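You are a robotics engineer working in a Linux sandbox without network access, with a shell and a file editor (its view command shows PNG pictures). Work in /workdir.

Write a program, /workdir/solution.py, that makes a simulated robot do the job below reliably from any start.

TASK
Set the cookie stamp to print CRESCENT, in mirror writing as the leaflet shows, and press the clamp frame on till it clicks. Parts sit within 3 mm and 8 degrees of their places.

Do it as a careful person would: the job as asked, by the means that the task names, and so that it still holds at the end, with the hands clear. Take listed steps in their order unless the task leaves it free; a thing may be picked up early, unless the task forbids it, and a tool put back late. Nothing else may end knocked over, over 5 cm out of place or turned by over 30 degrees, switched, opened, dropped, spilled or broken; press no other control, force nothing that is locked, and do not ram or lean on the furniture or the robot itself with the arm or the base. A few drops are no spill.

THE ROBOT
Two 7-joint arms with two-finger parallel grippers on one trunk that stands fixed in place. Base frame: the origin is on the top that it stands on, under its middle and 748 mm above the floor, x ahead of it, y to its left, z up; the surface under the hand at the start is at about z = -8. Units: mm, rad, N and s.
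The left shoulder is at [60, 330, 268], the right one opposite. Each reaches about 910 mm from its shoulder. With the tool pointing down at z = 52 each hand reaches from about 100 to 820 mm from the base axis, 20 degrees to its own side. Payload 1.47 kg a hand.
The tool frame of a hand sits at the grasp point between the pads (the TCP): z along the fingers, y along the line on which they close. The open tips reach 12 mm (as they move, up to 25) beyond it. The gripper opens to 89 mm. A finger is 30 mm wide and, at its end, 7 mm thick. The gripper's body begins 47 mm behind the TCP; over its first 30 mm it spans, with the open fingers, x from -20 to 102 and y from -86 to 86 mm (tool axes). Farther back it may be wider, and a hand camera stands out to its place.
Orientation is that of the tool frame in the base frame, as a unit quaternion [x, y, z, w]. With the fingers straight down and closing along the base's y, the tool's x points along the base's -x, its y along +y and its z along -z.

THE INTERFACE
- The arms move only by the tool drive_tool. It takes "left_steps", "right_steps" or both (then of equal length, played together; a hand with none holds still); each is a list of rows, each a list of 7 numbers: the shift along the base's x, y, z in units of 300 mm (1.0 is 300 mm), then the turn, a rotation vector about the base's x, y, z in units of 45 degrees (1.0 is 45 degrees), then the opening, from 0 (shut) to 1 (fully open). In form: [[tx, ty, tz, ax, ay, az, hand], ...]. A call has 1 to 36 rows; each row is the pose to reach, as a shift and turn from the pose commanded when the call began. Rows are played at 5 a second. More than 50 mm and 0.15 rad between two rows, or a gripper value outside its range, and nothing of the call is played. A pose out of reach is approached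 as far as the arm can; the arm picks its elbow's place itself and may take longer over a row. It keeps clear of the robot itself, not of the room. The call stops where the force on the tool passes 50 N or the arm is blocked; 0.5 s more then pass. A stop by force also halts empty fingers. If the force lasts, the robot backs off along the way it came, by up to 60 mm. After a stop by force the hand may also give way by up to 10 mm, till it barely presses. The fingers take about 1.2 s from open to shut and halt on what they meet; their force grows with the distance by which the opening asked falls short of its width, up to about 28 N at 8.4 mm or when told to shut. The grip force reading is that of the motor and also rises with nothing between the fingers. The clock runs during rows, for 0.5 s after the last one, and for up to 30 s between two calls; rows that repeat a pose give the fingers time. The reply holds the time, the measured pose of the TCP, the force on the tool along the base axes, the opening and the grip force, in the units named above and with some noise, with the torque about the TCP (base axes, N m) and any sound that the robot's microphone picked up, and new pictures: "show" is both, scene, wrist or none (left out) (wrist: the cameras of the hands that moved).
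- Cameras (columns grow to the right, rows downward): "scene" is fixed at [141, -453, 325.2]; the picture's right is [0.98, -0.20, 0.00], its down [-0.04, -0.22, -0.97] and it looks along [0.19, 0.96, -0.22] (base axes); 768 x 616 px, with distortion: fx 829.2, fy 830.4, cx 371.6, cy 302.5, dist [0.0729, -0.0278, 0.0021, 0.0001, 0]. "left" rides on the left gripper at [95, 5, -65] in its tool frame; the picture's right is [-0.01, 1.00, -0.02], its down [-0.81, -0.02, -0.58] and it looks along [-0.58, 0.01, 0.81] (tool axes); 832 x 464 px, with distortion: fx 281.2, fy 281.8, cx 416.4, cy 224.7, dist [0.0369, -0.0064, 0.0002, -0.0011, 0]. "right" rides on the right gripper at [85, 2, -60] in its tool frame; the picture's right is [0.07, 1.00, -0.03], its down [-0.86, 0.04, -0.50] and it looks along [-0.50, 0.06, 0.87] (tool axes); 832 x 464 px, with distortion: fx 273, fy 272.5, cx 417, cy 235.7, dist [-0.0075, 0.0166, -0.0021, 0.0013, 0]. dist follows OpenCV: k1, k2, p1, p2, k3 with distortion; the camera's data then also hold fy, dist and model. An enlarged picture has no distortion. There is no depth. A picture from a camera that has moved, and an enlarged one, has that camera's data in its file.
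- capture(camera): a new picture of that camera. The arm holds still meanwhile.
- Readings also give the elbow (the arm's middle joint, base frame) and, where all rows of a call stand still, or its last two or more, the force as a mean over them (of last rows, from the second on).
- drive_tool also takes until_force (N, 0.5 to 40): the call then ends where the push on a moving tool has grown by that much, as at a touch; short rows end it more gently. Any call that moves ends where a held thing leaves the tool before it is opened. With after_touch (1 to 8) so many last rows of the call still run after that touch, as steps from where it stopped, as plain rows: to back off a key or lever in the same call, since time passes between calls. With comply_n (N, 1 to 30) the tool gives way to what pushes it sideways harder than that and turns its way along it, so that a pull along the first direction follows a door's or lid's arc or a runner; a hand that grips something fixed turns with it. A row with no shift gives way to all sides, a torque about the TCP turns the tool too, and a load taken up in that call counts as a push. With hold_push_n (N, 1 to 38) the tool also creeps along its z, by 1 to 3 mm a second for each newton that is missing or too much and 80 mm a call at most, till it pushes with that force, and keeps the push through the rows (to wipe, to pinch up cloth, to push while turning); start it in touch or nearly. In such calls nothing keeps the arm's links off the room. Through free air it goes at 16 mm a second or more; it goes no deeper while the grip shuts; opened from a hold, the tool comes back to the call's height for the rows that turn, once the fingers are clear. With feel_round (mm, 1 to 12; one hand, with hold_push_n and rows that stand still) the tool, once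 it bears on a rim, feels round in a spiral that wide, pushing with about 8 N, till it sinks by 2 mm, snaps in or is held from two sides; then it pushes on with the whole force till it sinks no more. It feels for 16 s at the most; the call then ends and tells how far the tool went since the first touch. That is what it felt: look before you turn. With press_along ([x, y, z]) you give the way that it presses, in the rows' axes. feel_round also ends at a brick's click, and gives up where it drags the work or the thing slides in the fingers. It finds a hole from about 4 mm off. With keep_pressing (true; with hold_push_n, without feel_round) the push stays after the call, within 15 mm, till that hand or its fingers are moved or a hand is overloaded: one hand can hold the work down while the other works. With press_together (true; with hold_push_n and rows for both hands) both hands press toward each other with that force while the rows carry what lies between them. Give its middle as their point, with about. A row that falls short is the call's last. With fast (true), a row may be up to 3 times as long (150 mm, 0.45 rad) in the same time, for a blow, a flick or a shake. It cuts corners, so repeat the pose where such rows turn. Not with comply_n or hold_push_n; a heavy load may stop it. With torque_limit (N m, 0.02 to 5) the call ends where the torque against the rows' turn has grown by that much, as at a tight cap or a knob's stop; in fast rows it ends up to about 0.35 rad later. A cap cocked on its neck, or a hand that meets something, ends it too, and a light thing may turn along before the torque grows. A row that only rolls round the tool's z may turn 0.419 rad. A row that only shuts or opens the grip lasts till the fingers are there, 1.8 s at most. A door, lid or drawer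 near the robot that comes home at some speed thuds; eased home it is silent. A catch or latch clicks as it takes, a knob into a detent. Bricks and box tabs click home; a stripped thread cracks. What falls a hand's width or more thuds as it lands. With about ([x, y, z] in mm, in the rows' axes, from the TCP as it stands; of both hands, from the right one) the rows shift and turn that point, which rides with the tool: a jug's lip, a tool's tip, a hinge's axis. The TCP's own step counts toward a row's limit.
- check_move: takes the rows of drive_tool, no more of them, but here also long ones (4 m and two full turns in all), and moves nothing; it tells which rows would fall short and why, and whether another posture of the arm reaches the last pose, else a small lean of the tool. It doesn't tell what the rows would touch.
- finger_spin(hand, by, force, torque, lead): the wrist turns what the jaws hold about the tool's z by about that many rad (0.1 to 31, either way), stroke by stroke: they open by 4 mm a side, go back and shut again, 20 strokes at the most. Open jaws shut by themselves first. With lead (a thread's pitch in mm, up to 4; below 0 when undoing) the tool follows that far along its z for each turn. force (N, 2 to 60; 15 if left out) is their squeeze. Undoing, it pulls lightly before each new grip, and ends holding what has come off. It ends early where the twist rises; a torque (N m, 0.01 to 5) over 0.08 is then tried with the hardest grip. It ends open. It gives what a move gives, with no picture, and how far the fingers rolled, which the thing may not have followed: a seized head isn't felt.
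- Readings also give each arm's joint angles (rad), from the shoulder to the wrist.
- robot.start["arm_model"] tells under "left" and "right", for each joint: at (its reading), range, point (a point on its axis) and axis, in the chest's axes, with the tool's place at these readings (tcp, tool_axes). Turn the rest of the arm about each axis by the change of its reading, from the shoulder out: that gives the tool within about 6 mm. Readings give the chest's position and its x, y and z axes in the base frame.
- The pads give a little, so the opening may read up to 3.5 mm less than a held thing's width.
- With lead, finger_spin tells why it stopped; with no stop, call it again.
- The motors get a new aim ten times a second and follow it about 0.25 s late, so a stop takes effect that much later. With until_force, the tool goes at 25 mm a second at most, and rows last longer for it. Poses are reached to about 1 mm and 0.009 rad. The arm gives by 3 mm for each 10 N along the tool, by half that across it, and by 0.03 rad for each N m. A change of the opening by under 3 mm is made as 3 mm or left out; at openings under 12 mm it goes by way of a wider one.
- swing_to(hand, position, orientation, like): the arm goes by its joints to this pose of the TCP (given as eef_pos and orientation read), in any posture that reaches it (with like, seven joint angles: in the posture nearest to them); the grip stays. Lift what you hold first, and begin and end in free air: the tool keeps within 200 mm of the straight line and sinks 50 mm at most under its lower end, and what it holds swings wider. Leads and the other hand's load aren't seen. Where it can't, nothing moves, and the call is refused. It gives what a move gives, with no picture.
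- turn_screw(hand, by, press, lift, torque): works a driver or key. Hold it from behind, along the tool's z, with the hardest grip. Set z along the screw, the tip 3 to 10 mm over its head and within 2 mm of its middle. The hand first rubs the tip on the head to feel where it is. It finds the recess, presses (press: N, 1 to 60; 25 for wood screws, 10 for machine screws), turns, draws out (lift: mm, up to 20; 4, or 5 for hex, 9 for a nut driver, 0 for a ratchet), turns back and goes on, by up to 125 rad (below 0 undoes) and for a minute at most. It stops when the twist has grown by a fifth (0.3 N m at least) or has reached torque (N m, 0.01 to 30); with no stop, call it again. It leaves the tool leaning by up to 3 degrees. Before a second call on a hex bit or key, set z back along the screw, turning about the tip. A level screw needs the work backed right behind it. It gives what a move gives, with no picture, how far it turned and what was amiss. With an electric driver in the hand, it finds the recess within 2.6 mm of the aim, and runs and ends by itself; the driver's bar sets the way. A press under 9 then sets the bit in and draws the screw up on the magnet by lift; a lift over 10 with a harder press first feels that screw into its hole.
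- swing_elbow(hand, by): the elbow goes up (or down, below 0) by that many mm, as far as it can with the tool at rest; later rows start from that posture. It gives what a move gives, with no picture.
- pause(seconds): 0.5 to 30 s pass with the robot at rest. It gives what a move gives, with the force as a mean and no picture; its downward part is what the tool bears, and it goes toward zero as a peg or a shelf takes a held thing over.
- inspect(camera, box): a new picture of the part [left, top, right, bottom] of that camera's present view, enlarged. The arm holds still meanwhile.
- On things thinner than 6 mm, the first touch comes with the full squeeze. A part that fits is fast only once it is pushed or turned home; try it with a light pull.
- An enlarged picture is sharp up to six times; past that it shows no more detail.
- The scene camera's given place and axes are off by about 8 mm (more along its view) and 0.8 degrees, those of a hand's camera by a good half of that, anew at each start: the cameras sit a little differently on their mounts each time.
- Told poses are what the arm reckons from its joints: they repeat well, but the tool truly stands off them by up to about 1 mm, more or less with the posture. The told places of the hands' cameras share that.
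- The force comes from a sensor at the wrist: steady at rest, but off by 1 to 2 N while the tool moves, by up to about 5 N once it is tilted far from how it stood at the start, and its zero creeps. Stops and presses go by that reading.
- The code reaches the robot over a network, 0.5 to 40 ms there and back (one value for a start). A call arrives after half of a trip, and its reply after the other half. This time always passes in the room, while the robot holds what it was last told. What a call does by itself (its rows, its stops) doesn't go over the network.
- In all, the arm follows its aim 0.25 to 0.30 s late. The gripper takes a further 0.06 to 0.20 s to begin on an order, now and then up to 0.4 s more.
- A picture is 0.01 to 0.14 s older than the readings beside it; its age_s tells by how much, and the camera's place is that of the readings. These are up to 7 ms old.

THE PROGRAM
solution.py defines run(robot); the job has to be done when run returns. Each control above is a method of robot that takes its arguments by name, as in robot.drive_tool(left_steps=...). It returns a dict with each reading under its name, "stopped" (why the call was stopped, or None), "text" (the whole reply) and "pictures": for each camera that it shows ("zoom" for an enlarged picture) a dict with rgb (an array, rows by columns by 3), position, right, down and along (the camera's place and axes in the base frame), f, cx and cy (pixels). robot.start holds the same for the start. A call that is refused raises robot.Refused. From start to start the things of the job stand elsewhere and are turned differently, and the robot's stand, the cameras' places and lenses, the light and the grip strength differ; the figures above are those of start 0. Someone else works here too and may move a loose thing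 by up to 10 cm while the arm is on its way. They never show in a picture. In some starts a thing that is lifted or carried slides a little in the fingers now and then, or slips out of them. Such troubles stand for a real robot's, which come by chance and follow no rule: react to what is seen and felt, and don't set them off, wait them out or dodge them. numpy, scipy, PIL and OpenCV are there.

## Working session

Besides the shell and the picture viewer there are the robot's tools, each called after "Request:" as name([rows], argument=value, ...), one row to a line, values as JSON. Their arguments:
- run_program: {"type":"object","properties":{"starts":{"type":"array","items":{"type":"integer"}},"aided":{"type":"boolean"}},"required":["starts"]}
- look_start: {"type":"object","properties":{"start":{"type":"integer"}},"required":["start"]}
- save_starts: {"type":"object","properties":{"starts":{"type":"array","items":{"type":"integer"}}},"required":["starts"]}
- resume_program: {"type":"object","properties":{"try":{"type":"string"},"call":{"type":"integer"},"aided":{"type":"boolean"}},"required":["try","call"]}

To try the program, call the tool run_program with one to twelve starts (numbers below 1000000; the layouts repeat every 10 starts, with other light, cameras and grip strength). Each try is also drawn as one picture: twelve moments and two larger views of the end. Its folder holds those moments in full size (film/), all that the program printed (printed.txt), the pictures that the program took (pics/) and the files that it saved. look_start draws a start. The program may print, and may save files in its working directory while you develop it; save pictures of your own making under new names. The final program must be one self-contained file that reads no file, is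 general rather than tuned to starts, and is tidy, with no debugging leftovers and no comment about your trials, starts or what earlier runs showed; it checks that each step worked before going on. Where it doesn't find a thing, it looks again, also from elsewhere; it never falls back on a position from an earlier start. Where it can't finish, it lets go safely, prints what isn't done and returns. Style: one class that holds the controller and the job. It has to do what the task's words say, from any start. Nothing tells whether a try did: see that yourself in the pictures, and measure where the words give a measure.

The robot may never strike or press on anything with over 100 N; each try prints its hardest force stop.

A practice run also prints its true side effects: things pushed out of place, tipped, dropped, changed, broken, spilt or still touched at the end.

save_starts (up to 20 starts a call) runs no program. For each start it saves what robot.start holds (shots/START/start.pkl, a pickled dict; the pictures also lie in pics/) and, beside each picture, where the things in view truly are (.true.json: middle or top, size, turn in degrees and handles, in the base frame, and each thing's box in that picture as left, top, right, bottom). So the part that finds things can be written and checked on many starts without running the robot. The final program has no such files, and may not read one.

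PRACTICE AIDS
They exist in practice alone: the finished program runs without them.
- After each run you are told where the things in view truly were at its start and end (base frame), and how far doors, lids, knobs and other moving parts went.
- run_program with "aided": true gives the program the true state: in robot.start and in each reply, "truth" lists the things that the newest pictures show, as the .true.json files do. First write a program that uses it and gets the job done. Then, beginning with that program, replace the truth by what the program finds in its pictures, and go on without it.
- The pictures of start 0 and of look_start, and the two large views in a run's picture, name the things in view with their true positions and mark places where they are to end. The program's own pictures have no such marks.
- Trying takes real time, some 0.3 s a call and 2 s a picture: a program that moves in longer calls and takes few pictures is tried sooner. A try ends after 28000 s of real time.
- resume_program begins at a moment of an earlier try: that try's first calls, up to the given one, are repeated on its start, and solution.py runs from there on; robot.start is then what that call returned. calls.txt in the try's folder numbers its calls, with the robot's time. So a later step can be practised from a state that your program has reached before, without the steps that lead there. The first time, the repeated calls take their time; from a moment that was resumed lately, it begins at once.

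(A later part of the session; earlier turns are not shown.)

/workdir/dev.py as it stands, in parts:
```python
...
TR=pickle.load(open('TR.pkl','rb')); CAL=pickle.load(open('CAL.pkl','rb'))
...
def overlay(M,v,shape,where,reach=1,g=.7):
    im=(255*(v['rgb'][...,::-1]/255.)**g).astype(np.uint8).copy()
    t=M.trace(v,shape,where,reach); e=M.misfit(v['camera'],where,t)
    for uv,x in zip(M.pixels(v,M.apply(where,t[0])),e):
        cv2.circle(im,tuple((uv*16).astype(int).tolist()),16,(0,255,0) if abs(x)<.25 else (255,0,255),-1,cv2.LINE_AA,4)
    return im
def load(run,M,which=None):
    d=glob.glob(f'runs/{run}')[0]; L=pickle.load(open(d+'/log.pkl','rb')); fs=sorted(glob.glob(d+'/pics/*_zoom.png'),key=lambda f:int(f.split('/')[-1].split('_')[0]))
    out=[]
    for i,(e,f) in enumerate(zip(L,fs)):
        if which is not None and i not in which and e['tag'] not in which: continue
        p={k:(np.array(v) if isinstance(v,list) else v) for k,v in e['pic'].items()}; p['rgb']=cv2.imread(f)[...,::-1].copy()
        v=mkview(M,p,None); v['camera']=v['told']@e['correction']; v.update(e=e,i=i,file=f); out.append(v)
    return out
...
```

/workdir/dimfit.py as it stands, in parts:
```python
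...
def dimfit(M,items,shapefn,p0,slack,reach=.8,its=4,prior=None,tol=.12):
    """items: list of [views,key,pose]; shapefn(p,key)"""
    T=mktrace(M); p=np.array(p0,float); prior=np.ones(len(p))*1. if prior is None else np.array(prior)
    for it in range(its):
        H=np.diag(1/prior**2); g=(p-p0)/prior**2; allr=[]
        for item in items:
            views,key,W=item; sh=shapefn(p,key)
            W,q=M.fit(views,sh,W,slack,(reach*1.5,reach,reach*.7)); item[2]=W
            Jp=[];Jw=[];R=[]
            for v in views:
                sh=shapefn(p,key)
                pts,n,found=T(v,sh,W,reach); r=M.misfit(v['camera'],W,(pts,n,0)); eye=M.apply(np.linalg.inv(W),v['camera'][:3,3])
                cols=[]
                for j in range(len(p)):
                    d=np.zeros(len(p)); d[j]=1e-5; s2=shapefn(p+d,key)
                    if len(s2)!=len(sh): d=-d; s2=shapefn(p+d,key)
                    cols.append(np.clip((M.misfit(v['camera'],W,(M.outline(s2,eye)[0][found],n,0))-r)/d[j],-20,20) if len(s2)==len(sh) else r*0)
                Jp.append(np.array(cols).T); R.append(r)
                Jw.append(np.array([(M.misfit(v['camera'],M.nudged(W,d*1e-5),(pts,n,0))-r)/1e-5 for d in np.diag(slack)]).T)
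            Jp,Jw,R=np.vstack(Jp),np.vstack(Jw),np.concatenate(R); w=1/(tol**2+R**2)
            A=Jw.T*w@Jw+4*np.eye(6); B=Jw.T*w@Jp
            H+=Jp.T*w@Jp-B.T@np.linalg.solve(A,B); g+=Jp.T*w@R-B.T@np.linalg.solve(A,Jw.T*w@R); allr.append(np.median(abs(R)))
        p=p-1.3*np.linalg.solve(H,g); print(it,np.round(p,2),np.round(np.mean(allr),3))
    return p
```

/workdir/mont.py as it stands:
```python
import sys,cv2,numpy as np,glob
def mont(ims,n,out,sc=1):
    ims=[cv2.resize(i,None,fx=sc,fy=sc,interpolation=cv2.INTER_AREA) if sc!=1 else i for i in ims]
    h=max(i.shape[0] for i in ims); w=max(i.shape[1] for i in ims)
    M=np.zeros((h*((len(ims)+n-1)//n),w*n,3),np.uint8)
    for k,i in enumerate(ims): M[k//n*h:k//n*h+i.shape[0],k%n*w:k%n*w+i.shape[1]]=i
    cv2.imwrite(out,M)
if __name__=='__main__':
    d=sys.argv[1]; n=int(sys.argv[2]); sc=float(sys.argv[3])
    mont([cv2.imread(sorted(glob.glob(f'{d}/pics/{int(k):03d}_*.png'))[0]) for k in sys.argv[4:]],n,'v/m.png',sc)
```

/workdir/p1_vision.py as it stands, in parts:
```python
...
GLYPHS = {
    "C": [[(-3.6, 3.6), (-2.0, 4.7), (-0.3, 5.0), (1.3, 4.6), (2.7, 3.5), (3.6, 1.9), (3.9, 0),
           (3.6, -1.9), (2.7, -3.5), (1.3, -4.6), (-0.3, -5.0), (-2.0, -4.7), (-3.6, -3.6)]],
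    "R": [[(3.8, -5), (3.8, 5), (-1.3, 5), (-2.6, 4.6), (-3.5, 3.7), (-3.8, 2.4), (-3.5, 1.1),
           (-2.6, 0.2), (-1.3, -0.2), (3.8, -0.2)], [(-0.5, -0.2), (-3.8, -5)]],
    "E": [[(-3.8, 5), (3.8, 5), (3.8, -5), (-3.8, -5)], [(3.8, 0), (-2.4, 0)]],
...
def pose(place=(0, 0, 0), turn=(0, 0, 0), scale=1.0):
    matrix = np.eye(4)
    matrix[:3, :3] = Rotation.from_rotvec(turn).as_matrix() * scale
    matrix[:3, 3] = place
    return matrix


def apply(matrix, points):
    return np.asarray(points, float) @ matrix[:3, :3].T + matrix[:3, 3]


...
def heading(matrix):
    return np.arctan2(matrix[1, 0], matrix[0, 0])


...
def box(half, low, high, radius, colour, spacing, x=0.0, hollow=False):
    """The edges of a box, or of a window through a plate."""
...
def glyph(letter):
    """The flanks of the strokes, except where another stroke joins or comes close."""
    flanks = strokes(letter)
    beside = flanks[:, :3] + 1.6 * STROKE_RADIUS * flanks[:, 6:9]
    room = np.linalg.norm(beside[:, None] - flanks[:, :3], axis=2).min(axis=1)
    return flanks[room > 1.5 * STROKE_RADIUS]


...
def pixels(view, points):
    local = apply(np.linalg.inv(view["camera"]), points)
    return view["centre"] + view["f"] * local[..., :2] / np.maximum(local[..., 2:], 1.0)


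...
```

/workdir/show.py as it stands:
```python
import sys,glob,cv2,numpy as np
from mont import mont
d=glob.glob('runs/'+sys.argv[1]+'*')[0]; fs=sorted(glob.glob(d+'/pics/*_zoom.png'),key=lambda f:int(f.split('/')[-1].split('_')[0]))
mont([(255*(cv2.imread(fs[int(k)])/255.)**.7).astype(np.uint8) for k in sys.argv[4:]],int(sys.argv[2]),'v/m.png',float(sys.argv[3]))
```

```bash
cd /workdir && for d in runs/011_*; do echo $d; grep -E "^cal|^letter|^skip|^frame|INSERT|FEEL|FRAME|PRESS|sound|Error|refused|no way" $d/trace.txt | cut -c1-170; done
```

```text
runs/011_start1
cal [-5.   -0.98 -1.58] [-2.93  3.73 -0.84] stamp [294.76 351.38  30.77] -90.1 0.926 0.28
letter C [438.47 235.7   -5.93] grasp [ 6.92 -0.   38.8 ] 3.14 22.05598355869661 [ 0.54  0.56 -0.42  1.93 -2.81 -0.71  0.27]
  INSERT C 3.0 [ 0.46 -0.1   4.22 -4.53 -2.28  3.77] [-0.1, 0.2, -0.1] [-0.03, -0.03, 0.0]
  FEEL [ 1.86 -3.   -1.18 18.09 11.88 -4.72] [0.0, 0.6, 0.6]
skip R
letter E [439.07 433.09  -5.93] grasp [-6.92 -0.   38.8 ] 3.14 22.05598355869661 [ 0.1   0.59 -0.5   1.92 -2.74 -0.73  2.51]
  INSERT E 3.0 [-0.07 -0.25  3.91 -0.91 -0.47 -1.78] [-0.1, -0.1, 0.2] [-0.02, -0.03, 0.0]
  FEEL [ 0.43 -1.75 -1.29  7.6   5.14 22.26] [-0.4, 0.4, 0.6]
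skip S
letter C [408.32  71.67  -5.93] grasp [-6.92  0.   38.8 ] 0.0 22.05598355869661 [ 0.91  0.69 -0.42  1.72 -2.77 -0.81  0.23]
  INSERT C 0.0 [-0.11  0.6  -1.24 -1.19 -2.51  0.34] [-0.7, 0.1, 3.2] [-0.02, -0.03, -0.01]
letter E [418.13 371.63  -5.93] grasp [-6.92 -0.   38.8 ] 3.14 22.05598355869661 [ 0.48  0.53 -0.76  2.13 -2.56 -0.7   0.55]
  INSERT E 3.0 [ 0.5  -0.48  3.94  2.16  2.69  2.78] [-0.3, 0.1, 0.4] [-0.02, -0.04, 0.0]
  FEEL [ 0.4  -1.98 -1.16 12.09  6.82 15.52] [-1.0, 0.5, 1.2]
skip N
letter T [415.65 111.67  -5.93] grasp [-6.92 -0.   38.8 ] 3.14 22.05598355869661 [ 0.95  0.64 -0.55  1.86 -2.68 -0.77  0.67]
  INSERT T 3.0 [ 0.15 -0.52  3.84 -0.5  -2.01 -2.03] [-0.2, -0.3, 0.8] [0.02, -0.03, 0.0]
  FEEL [ -2.45  -1.42  -1.16  -3.39 -16.14   6.46] [0.9, -0.3, 0.2]
frame [223.77 119.62  -9.53] grasp [ 0.    0.   26.25] 3.14 47.05680313917948 [-1.39 -0.4   2.1   2.51 -2.42 -0.54 -1.08]
  FRAME [ 0.13 -0.06  1.24  0.14 -0.83  1.7 ] [0.2, 0.0, 1.0]
  PRESS 12 [ 0.73 -0.06  1.04  0.14  2.    1.71] [-3.1, -0.8, 12.3]  [50.0, -343.0, 565.3]
  PRESS 24 [0.93 0.04 0.84 0.14 2.   1.71] [-5.7, -1.6, 23.5]  [50.0, -343.0, 565.3]
  PRESS 36 [ 0.53  0.24 -1.66 -4.1   9.07  3.15] [-6.9, -1.8, 33.5] .0, 565.3]
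runs/011_start4
cal [ 2.92 -3.79 -3.18] [ 5.67  2.97 -3.48] stamp [225.53 417.36  29.82] -78.8 0.914 0.32
letter C [280.14 548.2   -6.42] grasp [-0.   -7.05 38.48] 1.57 20.704027575799664 [-1.35  0.37  0.72  2.32  2.69 -0.58 -1.67]
  INSERT C 2.0 [ 0.17 -0.19  5.11 -4.59 -1.85  2.13] [-0.3, 0.1, 0.2] [0.02, -0.02, 0.0]
  FEEL [  0.37   1.51   0.01 -13.98  -8.75  20.04] [-0.3, -1.2, 0.1]
letter R [347.73 203.95  -6.42] grasp [-7.05 -0.   38.51] 3.14 21.89271787646681 [-0.15  0.37  0.68  2.31  2.71 -0.58 -0.1 ]
  INSERT R 3.0 [ 0.03 -0.57 -1.45 -2.45 -7.85  3.12] [-0.2, 0.1, 0.5] [-0.01, -0.03, 0.0]
letter E [279.85 482.29  -6.42] grasp [-7.05 -0.   38.51] 3.14 21.89271787646681 [ 1.65 -0.36 -2.09  2.47  2.53 -0.57 -1.51]
  INSERT E 3.0 [ 0.78 -0.25  3.62 -5.21  1.14  2.66] [-0.1, -0.1, 0.7] [-0.03, -0.02, -0.01]
  FEEL [  0.98  -2.45  -1.28   9.16  12.68 -25.78] [-0.1, 0.2, 0.9]
letter S [346.3  263.67  -6.42] grasp [-7.05 -0.   38.51] 3.14 21.89271787646681 [-0.41  0.34  0.75  2.37  2.7  -0.56 -0.71]
  INSERT S 3.0 [ 0.67 -0.37  3.14  0.83 -0.81  2.39] [0.0, 0.0, 0.2] [0.0, 0.01, 0.0]
  FEEL [  1.27  -1.37  -1.66   8.1   11.3  -10.42] [0.1, 0.3, 0.9]
skip C
letter E [324.26 224.09  -6.42] grasp [-7.05 -0.   38.51] 3.14 21.89271787646681 [-0.11  0.31  0.61  2.37  2.8  -0.54  2.78]
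  INSERT E 3.0 [ 0.01  0.04 -1.16  4.03 -3.2  -4.41] [0.1, 0.0, 2.5] [0.01, 0.02, 0.0]
letter N [292.13 437.39  -6.42] grasp [-7.05 -0.   38.51] 3.14 21.89271787646681 [ 1.72 -0.36 -1.98  2.52  2.49 -0.57 -1.29]
  INSERT N 3.0 [ 0.43  0.02 -1.37 -2.27 -0.71  3.69] [0.6, -0.4, 1.2] [0.03, 0.05, 0.0]
letter T [264.28 582.48  -6.42] grasp [-11.81  -0.    36.61] 3.14 21.89271787646681 [ 0.86  0.36 -1.5   2.72  0.38  0.48 -1.6 ]
  no way to [ 1.33  0.4  -2.02  2.71  0.26  0.68 -1.55] True
  no way to [ 1.33  0.39 -2.02  2.71  0.25  0.68 -1.55] True
  no way to [ 1.31  0.41 -2.    2.7   0.29  0.68 -1.57] True
  no way to [ 1.27  0.45 -1.95  2.7   0.34  0.7  -1.61] True
  no way to [ 1.41  0.34 -2.12  2.71  0.16  0.67 -1.47] True
  no way to [ 1.17  0.58 -1.84  2.69  0.54  0.75 -1.76] True
  INSERT T 3.0 [ 0.33  0.05  4.75  0.04 -1.75 -3.53] [0.3, -0.1, 0.7] [-0.02, 0.02, -0.01]
  FEEL [  0.13  -1.15  -1.75 -11.67   2.13  -9.8 ] [0.0, -0.2, 0.8]
frame [142.57 147.56 -10.25] grasp [ 0.    0.   26.29] 3.14 46.580901044169224 [-0.79 -0.31  1.7   2.76 -2.39 -0.46 -1.57]
  FRAME [ 0.28 -0.53  9.93 -7.23  1.18 -1.67] [-0.1, 0.1, 1.6]
  PRESS 12 [ -0.02  -0.43   6.33 -19.76  -1.45  -1.67] [-0.8, -1.1, 10.4] [-15.1, -385.1, 550.9]
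  PRESS 24 [  0.48  -0.53   5.93 -10.04   0.91  -1.66] [-4.3, -2.7, 22.6] [-15.1, -385.1, 550.9]
  PRESS 36 [  0.08  -0.93   3.53 -11.13  12.17  -1.28] [-6.5, -6.4, 34.8] .1, 550.9]
runs/011_start5
cal [-7.44 -0.7  -4.74] [-3.28  3.81  3.48] stamp [246.83 358.45  34.35] -85.7 0.997 0.54
letter C [362.19 534.11  -5.17] grasp [10.91  0.   38.89] -0.0 23.06209531939298 [-0.49  0.45  0.15  2.1   2.7  -0.66  2.01]
  INSERT C -0.0 [ 0.07  0.49  4.36  5.11  1.92 -0.85] [0.0, 0.1, -0.7] [0.02, 0.02, 0.01]
  FEEL [-0.53  1.29 -0.94  7.78 11.99 12.98] [0.5, -2.6, 7.8]
letter R [386.62 101.63  -5.17] grasp [-6.13 -0.   40.6 ] 3.14 23.06209531939298 [ 0.23  0.56  0.51  1.95  2.74 -0.73 -0.07]
  INSERT R 3.0 [ 0.64 -0.62  4.09 -0.29  3.32 -3.7 ] [-0.1, -1.1, -0.6] [0.02, 0.0, 0.01]
  FEEL [ 0.74 -1.42 -0.81  7.99 11.99 -3.71] [-0.1, -0.5, 0.7]
letter E [379.8  140.15  -5.17] grasp [-6.13 -0.   40.6 ] 3.14 23.06209531939298 [ 0.08  0.51  0.59  2.07  2.7  -0.69 -0.26]
  INSERT E 3.0 [ 0.18 -0.31 -0.93 -1.38  1.56  3.49] [0.3, -0.3, 0.4] [0.02, 0.04, 0.0]
letter S [374.85 380.24  -5.17] grasp [-6.13 -0.   40.6 ] 3.14 23.06209531939298 [-0.73  0.38  0.7   2.28  2.7  -0.6  -0.23]
  INSERT S 3.0 [-0.01 -0.39 -1.12  1.43  0.5   0.75] [0.1, 0.4, 2.3] [-0.04, 0.11, -0.01]
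letter C [382.49 290.7   -5.17] grasp [-6.13 -0.   40.6 ] 3.14 23.06209531939298 [-0.42  0.4   0.7   2.26  2.69 -0.61  1.31]
  INSERT C 3.0 [ 0.29 -0.38 -1.96  1.03  0.77  0.13] [0.3, 0.2, -0.2] [-0.02, 0.05, 0.0]
letter E [365.34 486.35  -5.17] grasp [-10.91  -0.    38.89] 3.14 23.06209531939298 [-0.53  0.57  0.2   1.94  2.88 -0.84  2.9 ]
    raise RuntimeError("the arm found no clear way")
RuntimeError: the arm found no clear way
```

```bash
cd /workdir && sed -n '/^frame/,$p' runs/011_start1/trace.txt | grep -v "^right\|stage" | cut -c1-260; sed -n '/^frame/,$p' runs/011_start4/trace.txt | grep -v "^right\|stage" | cut -c1-200;  python3 show.py 011_start4 2 0.9 56 57 58 59 60
```

```text
frame [223.77 119.62  -9.53] grasp [ 0.    0.   26.25] 3.14 47.05680313917948 [-1.39 -0.4   2.1   2.51 -2.42 -0.54 -1.08]
    235.8 drive [292.8 413.5  83.5] err [-0.4  0.  -0.3] F [-0.3, 0.2, 0.0] w 47.1  
    237.1 swing [-1.76 -0.29  1.53  2.51 -2.66 -0.69 -2.09] off 0.01 [312.2 338.1  83.5] err [ 0.6 -0.1  0.4] F [-0.7, 0.1, 0.4] w 47.1  
    238.2 swing [-1.51 -0.29  1.61  2.49 -2.67 -0.69 -1.65] off 0.01 [306.4 258.5  82.5] err [-0.1 -0.5  0. ] F [-0.7, -0.2, 0.1] w 47.1  
    239.4 swing [-1.26 -0.29  1.68  2.47 -2.68 -0.69 -1.22] off 0.03 [276.4 183.5  81.7] err [-0.3 -0.1 -0.3] F [0.1, -0.1, 0.3] w 47.1  
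    240.6 swing [-1.01 -0.28  1.75  2.45 -2.7  -0.69 -0.79] off 0.05 [223.2 119.   81.6] err [-0.6 -0.6  0. ] F [-0.3, 0.2, 0.3] w 47.1  
    pic 44 clamp
  seen [ 0.68  1.85 -0.06  0.    0.    0.  ] 0.639344262295082
    243.6 drive [224.7 122.1  30. ] err [ 0.2  0.7 -0.7] F [-0.3, -0.1, 0.2] w 47.1  
    244.9 drive [224.3 121.2  16.8] err [-0.2 -0.2  0.1] F [-0.4, 0.2, 0.2] w 47.1  
    246.2 drive [224.3 121.2  16.9] err [-0.2 -0.2  0.2] F [-0.4, 0.1, 0.1] w 38.0  
    pic 45 clamp
    248.8 drive [224.5 121.5  85.7] err [-0.   0.1  0.3] F [0.0, 0.2, -0.5] w 38.0  
    251.1 swing [-1.66 -0.29  1.38  2.56 -2.69 -0.69 -2.21] off 0.04 [294.8 351.4  85.1] err [0.1 0.  0. ] F [0.4, -0.1, -0.3] w 38.0  
    pic 46 clamp
  in hand [ 0.63 -0.03  0.05  0.58 -6.93  0.52] 0.38333333333333336
    252.8 drive [294.1 350.4  83.6] err [-0.7 -0.2 -0.5] F [-0.3, 0.6, 0.0] w 38.0  
    253.7 drive [294.8 351.1  81.5] err [-0.4  0.4  0.1] F [-0.6, 0.2, -0.1] w 38.0  
    257.8 drive [294.9 350.5  58.3] err [-0.3 -0.2  2.9] F [0.2, 0.0, 1.0] w 38.0 stopped in row 18 (left hand): the force on the tool changed by as much as was asked; the commanded pose now lies on the row's line, as far along as the tool got {'stopped in row
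  FRAME [ 0.13 -0.06  1.24  0.14 -0.83  1.7 ] [0.2, 0.0, 1.0]
    pic 47 clamp
    261.1 drive [295.5 350.5  58.1] err [ 0.6  0.  -0.2] F [-3.1, -0.8, 12.3] w 38.0  
  PRESS 12 [ 0.73 -0.06  1.04  0.14  2.    1.71] [-3.1, -0.8, 12.3]  [50.0, -343.0, 565.3]
left joints allow a turn about the tool's z of: [1.222, -6.109]
chest position: [-0.0, -0.0, 268.2]
chest axes: [[1.0, 0.0, 0.0001], [0.0, 1.0, 0.0001], [-0.0001, -0.0001, 1.0]]
    263.4 drive [295.7 350.6  57.9] err [ 0.2  0.1 -0.2] F [-5.7, -1.6, 23.5] w 38.0  
  PRESS 24 [0.93 0.04 0.84 0.14 2.   1.71] [-5.7, -1.6, 23.5]  [50.0, -343.0, 565.3]
left joints allow a turn about the tool's z of: [1.222, -6.109]
chest position: [-0.1, -0.1, 268.2]
chest axes: [[1.0, 0.0, 0.0002], [0.0, 1.0, 0.0003], [-0.0002, -0.0003, 1.0]]
    265.8 drive [295.3 350.8  55.4] err [-0.4  0.2 -2.5] F [-6.9, -1.8, 33.5] w 38.0  {'heard': 'snap'}
  PRESS 36 [ 0.53  0.24 -1.66 -4.1   9.07  3.15] [-6.9, -1.8, 33.5] .0, 565.3]
left joints allow a turn about the tool's z of: [1.222, -6.109]
chest position: [-0.1, -0.1, 268.2]
chest axes: [[1.0, 0.0, 0.0003], [0.0, 1.0, 0.0004], [-0.0003, -0.0004, 1.0]]
heard: snap
    267.7 drive [295.2 351.   55.5] err [-0.1  0.2  0.1] F [-0.1, 0.2, 0.4] w 46.7  
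    268.8 drive [295.1 350.8 115.7] err [-0.2  0.  -9.7] F [0.3, 0.1, 0.1] w 46.7  
    pic 48 clamp
frame [142.57 147.56 -10.25] grasp [ 0.    0.   26.29] 3.14 46.580901044169224 [-0.79 -0.31  1.7   2.76 -2.39 -0.46 -1.57]
    287.8 drive [212.1 484.1  85. ] err [ 0.2  0.  -0. ] F [0.0, -0.1, 0.2] w 46.1  
    289.2 swing [-0.24 -0.64 -0.4   3.   -0.99  0.41  0.71] off 0.02 [341.2 502.6 139.3] err [ 0.5 -0.   0.9] F [0.0, -0.1, 0.5] w 46.1  
    291.4 swing [-0.24 -0.53  0.06  2.97 -1.53 -0.05  0.14] off 0.01 [405.8 310.5 150. ] err [-0.2  1.3  0.2] F [0.1, -0.1, 0.3] w 46.1  
    292.9 swing [-0.21 -0.44  0.57  2.86 -2.08 -0.4  -0.53] off 0.01 [280.2 144.4  99.7] err [-1.   0.5  0. ] F [0.1, -0.1, 0.3] w 46.1  
    294.5 swing [-0.17 -0.34  1.09  2.69 -2.64 -0.68 -1.28] off 0.02 [142.4 148.5  80.5] err [-0.2  1.  -0. ] F [0.1, -0.1, 0.3] w 46.1  
    pic 56 clamp
  seen [ 0.99  0.15  0.01  0.   -0.    0.  ] 0.5655737704918032
    298.4 drive [143.2 148.1  30.3] err [-0.3  0.4  0.2] F [0.0, 0.1, 0.3] w 46.1  
    299.8 drive [143.8 147.8  15.9] err [ 0.3  0.1 -0.2] F [0.1, 0.0, 0.2] w 46.1  
    301.2 drive [143.7 147.8  16. ] err [ 0.2  0.1 -0.1] F [-0.1, 0.4, 2.2] w 37.6  
    pic 57 clamp
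    303.8 drive [143.8 147.3  84.6] err [ 0.3 -0.4  0.5] F [-0.2, -0.1, 0.0] w 37.6  
    305.1 swing [-0.55 -0.38  1.06  2.7  -2.62 -0.7  -1.62] off 0.02 [206.7 197.7  84.3] err [ 0.3  0.5 -0.2] F [0.0, -0.1, -0.1] w 37.6  
    306.4 swing [-0.93 -0.38  1.03  2.71 -2.63 -0.7  -1.93] off 0.04 [243.8 267.8  84.4] err [0.  0.5 0. ] F [-0.1, 0.1, -0.3] w 37.6  
    307.6 swing [-1.31 -0.38  1.    2.72 -2.63 -0.69 -2.23] off 0.05 [249.9 344.7  83.6] err [-0.2 -0.3 -0.6] F [0.0, 0.1, -0.1] w 37.6  
    308.8 swing [-1.69 -0.38  0.97  2.74 -2.64 -0.69 -2.53] off 0.06 [225.4 417.6  83.7] err [-0.1  0.2 -0.2] F [-0.1, 0.0, -0.2] w 37.6  
    pic 58 clamp
  in hand [ -1.76  -0.9   -0.01  -0.12 -66.82  -3.27] 0.34405940594059403
    310.7 drive [226.8 417.8  83.7] err [0.4 0.3 0.5] F [0.0, 0.0, 0.0] w 37.6  
    311.5 drive [226.4 417.1  79.7] err [ 0.2 -0.2 -0.1] F [0.0, 0.2, 0.0] w 37.6  
    314.5 drive [226.7 417.   66.1] err [ 0.5 -0.3 12.3] F [-0.1, 0.1, 1.6] w 37.6 stopped in row 12 (left hand): the force on the tool changed by as much as was asked; the commanded pose now lies on 
  FRAME [ 0.28 -0.53  9.93 -7.23  1.18 -1.67] [-0.1, 0.1, 1.6]
    pic 59 clamp
    317.9 drive [226.4 417.1  62.5] err [-0.3  0.1 -3.6] F [-0.8, -1.1, 10.4] w 37.6  
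  PRESS 12 [ -0.02  -0.43   6.33 -19.76  -1.45  -1.67] [-0.8, -1.1, 10.4] [-15.1, -385.1, 550.9]
left joints allow a turn about the tool's z of: [1.047, -6.109]
chest position: [-0.1, -0.1, 268.0]
chest axes: [[1.0, 0.0, 0.0001], [0.0, 1.0, 0.0001], [-0.0001, -0.0001, 1.0]]
    320.3 drive [226.9 417.   62.1] err [ 0.5 -0.1 -0.4] F [-4.3, -2.7, 22.6] w 37.6  
  PRESS 24 [  0.48  -0.53   5.93 -10.04   0.91  -1.66] [-4.3, -2.7, 22.6] [-15.1, -385.1, 550.9]
left joints allow a turn about the tool's z of: [1.047, -5.934]
chest position: [-0.1, -0.2, 268.0]
chest axes: [[1.0, 0.0, 0.0002], [0.0, 1.0, 0.0003], [-0.0002, -0.0003, 1.0]]
    322.7 drive [226.5 416.6  59.7] err [-0.4 -0.4 -2.4] F [-6.5, -6.4, 34.8] w 37.6  {'heard': 'snap'}
  PRESS 36 [  0.08  -0.93   3.53 -11.13  12.17  -1.28] [-6.5, -6.4, 34.8] .1, 550.9]
left joints allow a turn about the tool's z of: [1.047, -5.585]
chest position: [-0.2, -0.2, 268.0]
chest axes: [[1.0, 0.0, 0.0003], [0.0, 1.0, 0.0005], [-0.0003, -0.0005, 1.0]]
heard: snap
    324.8 drive [226.5 416.5  59.7] err [ 0.  -0.1  0. ] F [-0.2, 0.0, 0.4] w 46.4  
    325.9 drive [226.3 417.7 121.2] err [-0.2  1.1 -8.5] F [-0.1, 0.1, 0.0] w 46.4  
    pic 60 clamp
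```

View /workdir/v/m.png

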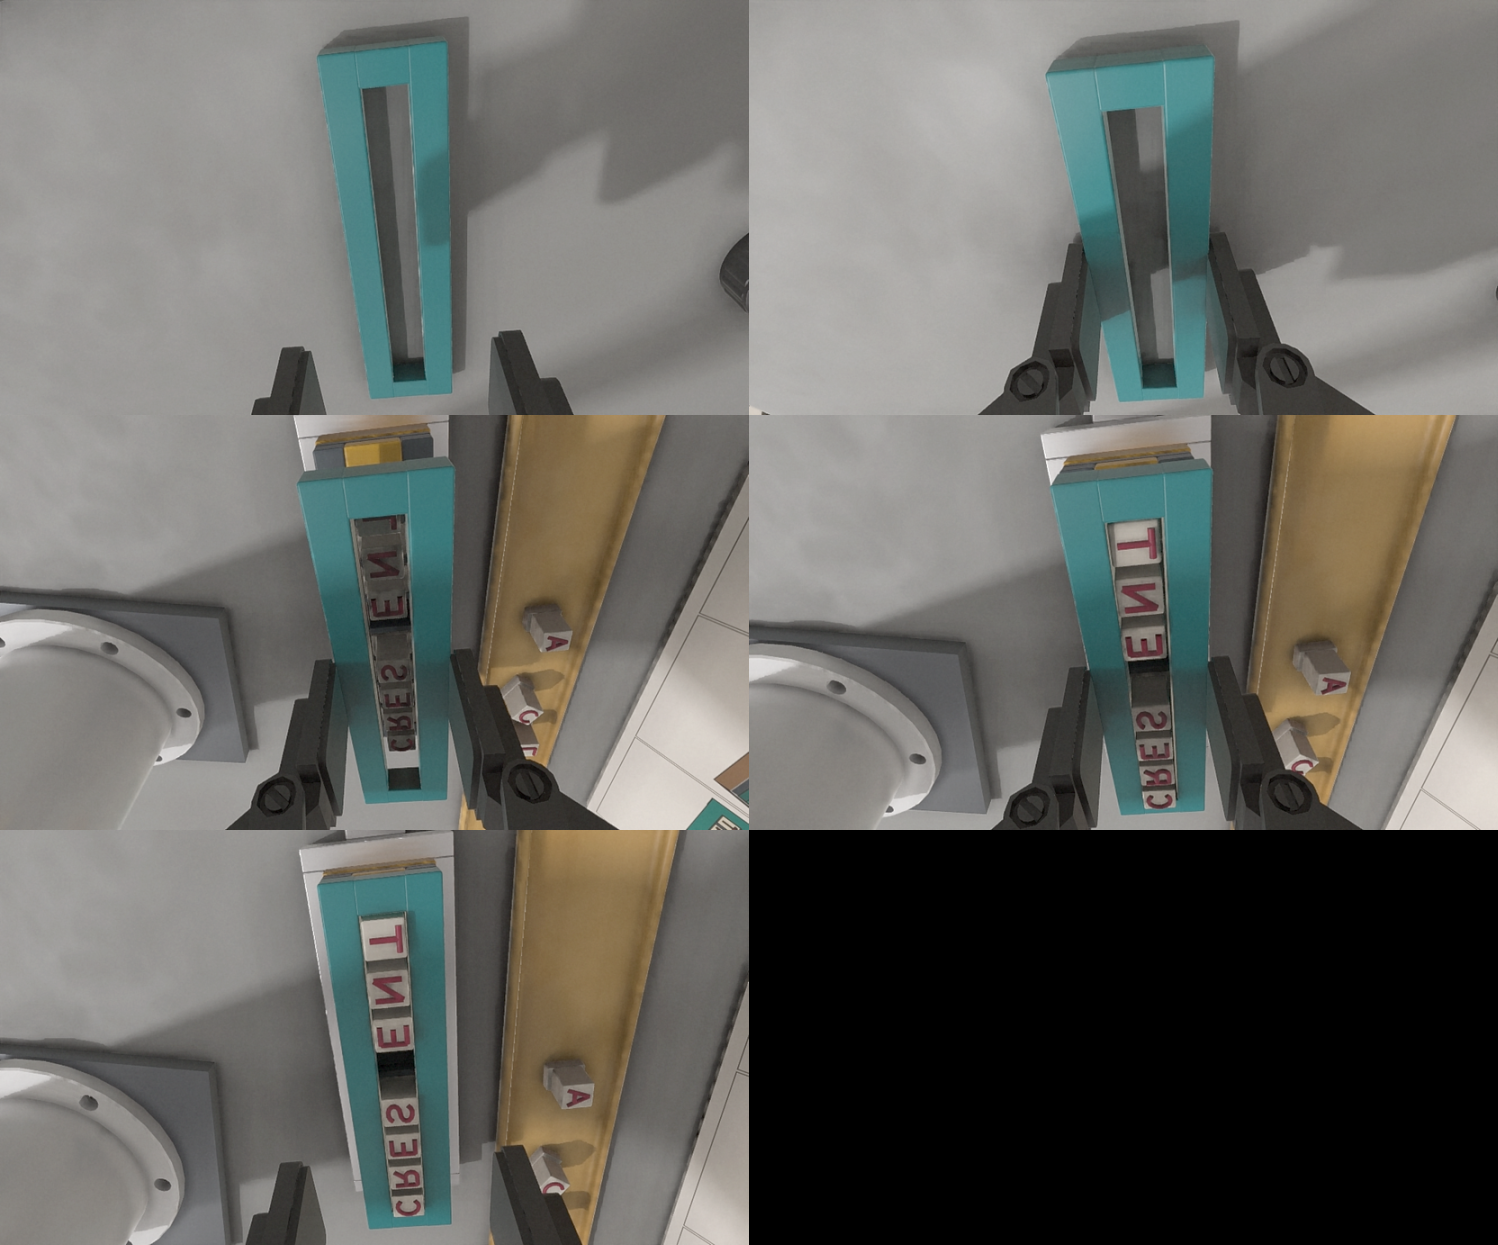

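```bash
cd /workdir && cat > items.py <<'E'
from dev import *
def block_items(M,runs):
    out=[]
    for run in runs:
        s=int(run.split('start')[1])%10; V=load(run,M,('set_letter',)); 
        for f in range(8):
            G=[v for v in V if v['e']['filled']==f]
            if len(G)<5 or (s,f)==(5,4): continue
            n=3 if run.startswith('010') else 2
            loc=G[-1]['e']['loc']; W=loc['seen']
            t=min([t for t in TR[s] if t['name'].endswith('block') and t['name'][0]=='l'],key=lambda t:np.linalg.norm(W[:2,3]-t['centre'][:2]))
            flip=M.pose(turn=M.Z*np.pi*(np.cos(M.heading(W)-np.radians(t['yaw']))<0))
            out.append(dict(run=run,letter=loc['letter'],free=G[:n],closed=G[n],hover=G[n+1],pocket=G[n+2],after=G[-1],rest=G[n+3:-1],W=W@flip,held=G[n+1]['e']['loc']['held']@flip,t=t,f=f))
    return out
RUNS=['010_start0','011_start1','011_start4','011_start5']
E
cat > t8.py <<'E'
from items import *
import p1_vision as M
I=block_items(M,RUNS); ims=[]
I.sort(key=lambda i:i['letter'])
for it in I:
    v=it['free'][-1]; W=it['W']
    g=np.mgrid[9:-9:-.09,-9:9:.09]; P=np.stack([g[1],g[0],g[0]*0+25.4],-1)
    uv=M.pixels(v,M.apply(W,P)).astype(np.float32); im=cv2.remap(v['rgb'],uv[...,0],uv[...,1],cv2.INTER_CUBIC)[...,::-1]
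    im=(255*(im/255.)**.6).astype(np.uint8).copy()
    for st in M.GLYPHS[it['letter']]: cv2.polylines(im,[np.int32((np.array(st)*[1,-1]+9)/.09)],False,(0,255,0),1)
    ims.append(im); print(it['letter'],round(it['closed']['e']['width']/it['closed']['e']['size'],2),end='; ')
mont(ims,8,'v/m.png')
E
python3 t8.py
```

```text
C 14.36; C 14.36; C 14.15; C 14.8; C 13.56; C 14.44; E 14.36; E 14.36; E 14.15; E 14.8; E 14.55; E 14.55; E 14.44; N 14.36; N 14.55; R 14.36; R 14.55; R 14.44; S 14.36; S 14.55; S 14.44; T 14.36; T 14.15; T 14.55; 
```

View /workdir/v/m.png

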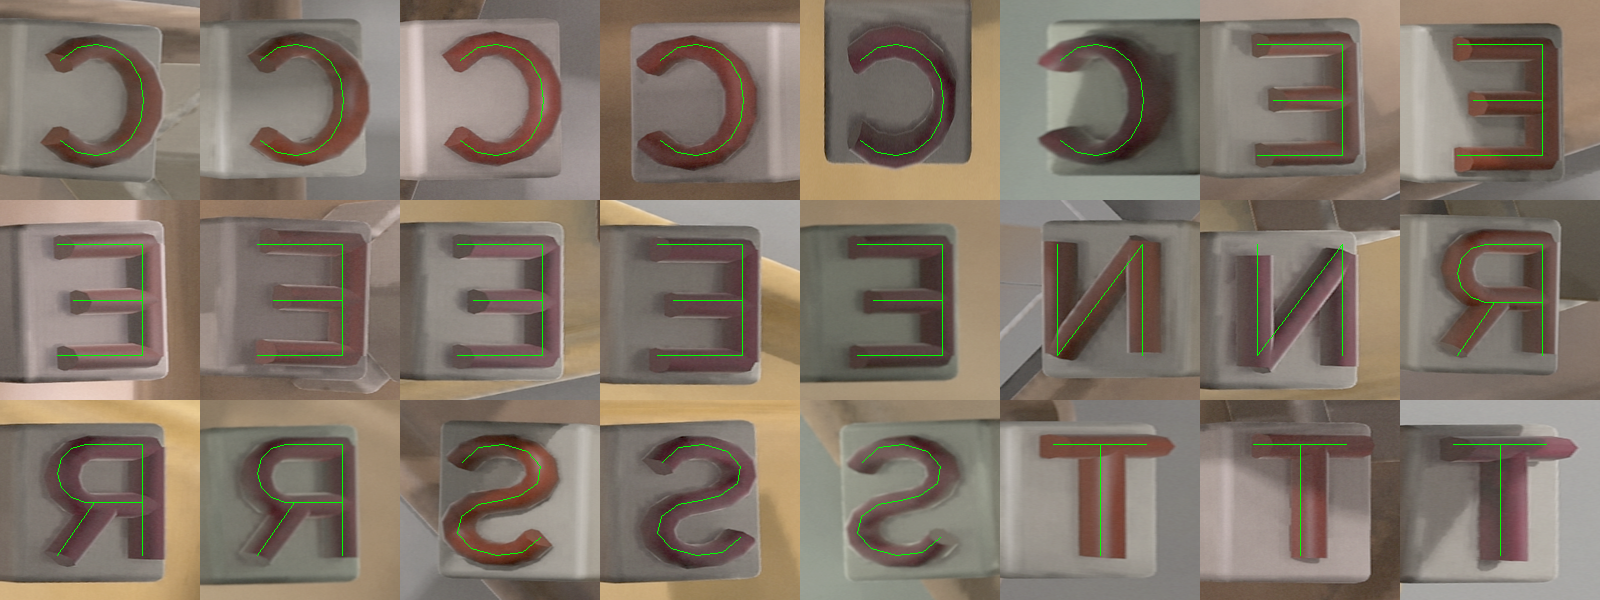

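```bash
cd /workdir && sed -i 's/M.nudged(W,d\*1e-5)/W@M.pose(d[:3]*1e-5,d[3:]*1e-5)/' dimfit.py && cat > t9.py <<'E'
from items import *
from dimfit import *
import p1_vision as M, copy
for s in (0,1,4,5): print([ (t['size'],t['foot_top_z']) for t in TR[s] if t['name'] in('letter a block','stamp block','letter tray','clamp frame')])
I=block_items(M,RUNS)
items=[[it['free'],it['letter'],it['W']] for it in I]
def shp(p,l):
    M.STROKE_RADIUS=1.0; g=M.glyph(l).copy(); g[:,2]=p[0]; g[:,12]=p[1]; g[:,0]*=p[9]; g[:,1]*=p[10]
    return np.vstack([g,M.box(p[5:7],0,p[7],p[8],M.LIGHT,.6),M.box(p[3:5],p[7],p[2],p[8],M.LIGHT,.6)])
p=dimfit(M,items,shp,[24.8,1.05,24,6.4,7.18,6.7,9.22,6.3,.9,1,1],(3,3,3,.001,.001,.05),its=6,prior=[1,.2,1,1,1,1,1,1,.1,.1,.1])
for it,i in zip(items,I):
    e=i['closed']['e']; print(i['run'],i['letter'],((e['stamp'][2,3]-it[2][2,3])/e['size']).round(2),end=' | ')
pickle.dump((p,[i[2] for i in items]),open('B.pkl','wb'))
mont([overlay(M,it[0][-1],shp(p,it[1]),it[2],.8)[:,230:600] for it in items[::2]],4,'v/m.png')
E
python3 t9.py
```

```text
[([169.0, 43.0, 13.0], [-8.0, 5.0]), ([14.0, 19.0, 28.0], [-4.0, 23.0]), ([169.0, 43.0, 40.0], [-3.0, 37.0]), ([464.0, 52.0, 9.0], [-8.0, 1.0])]
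[([148.0, 38.0, 11.0], [-9.0, 3.0]), ([435.0, 53.0, 9.0], [-9.0, 0.0]), ([12.0, 17.0, 24.0], [-5.0, 19.0]), ([148.0, 38.0, 35.0], [-4.0, 31.0])]
[([147.0, 38.0, 11.0], [-9.0, 2.0]), ([12.0, 17.0, 24.0], [-5.0, 19.0]), ([147, 38, 35], [-5, 30]), ([456, 57, 9], [-9, 0])]
[([160.0, 41.0, 12.0], [-9.0, 3.0]), ([160.0, 41.0, 38.0], [-4.0, 34.0]), ([13.0, 19.0, 26.0], [-6.0, 21.0]), ([495.0, 54.0, 9.0], [-9.0, -1.0])]
0 [24.9   0.96 24.19  6.67  7.2   6.78  9.28  6.43  0.9   1.    0.99] 0.15
1 [24.83  0.94 24.04  6.79  7.19  6.72  9.28  6.42  0.6   1.    0.99] 0.113
2 [24.75  0.94 23.87  6.84  7.18  6.69  9.27  6.33  0.39  1.    0.99] 0.103
3 [24.7   0.93 23.79  6.84  7.17  6.67  9.26  6.25  0.28  1.    0.99] 0.098
4 [24.67  0.93 23.75  6.82  7.17  6.67  9.26  6.19  0.21  1.    0.99] 0.097
5 [24.66  0.93 23.73  6.8   7.16  6.65  9.25  6.16  0.16  1.    0.99] 0.097
010_start0 C 38.23 | 010_start0 R 38.59 | 010_start0 E 38.47 | 010_start0 S 38.65 | 010_start0 C 37.69 | 010_start0 E 38.55 | 010_start0 N 38.24 | 010_start0 T 38.61 | 011_start1 C 38.1 | 011_start1 E 37.4 | 011_start1 C 37.62 | 011_start1 E 37.38 | 011_start1 T 37.1 | 011_start4 C 38.94 | 011_start4 R 37.71 | 011_start4 E 38.07 | 011_start4 S 38.29 | 011_start4 E 38.91 | 011_start4 N 38.22 | 011_start4 T 38.23 | 011_start5 C 38.94 | 011_start5 R 38.76 | 011_start5 E 39.35 | 011_start5 S 38.62 | 
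```

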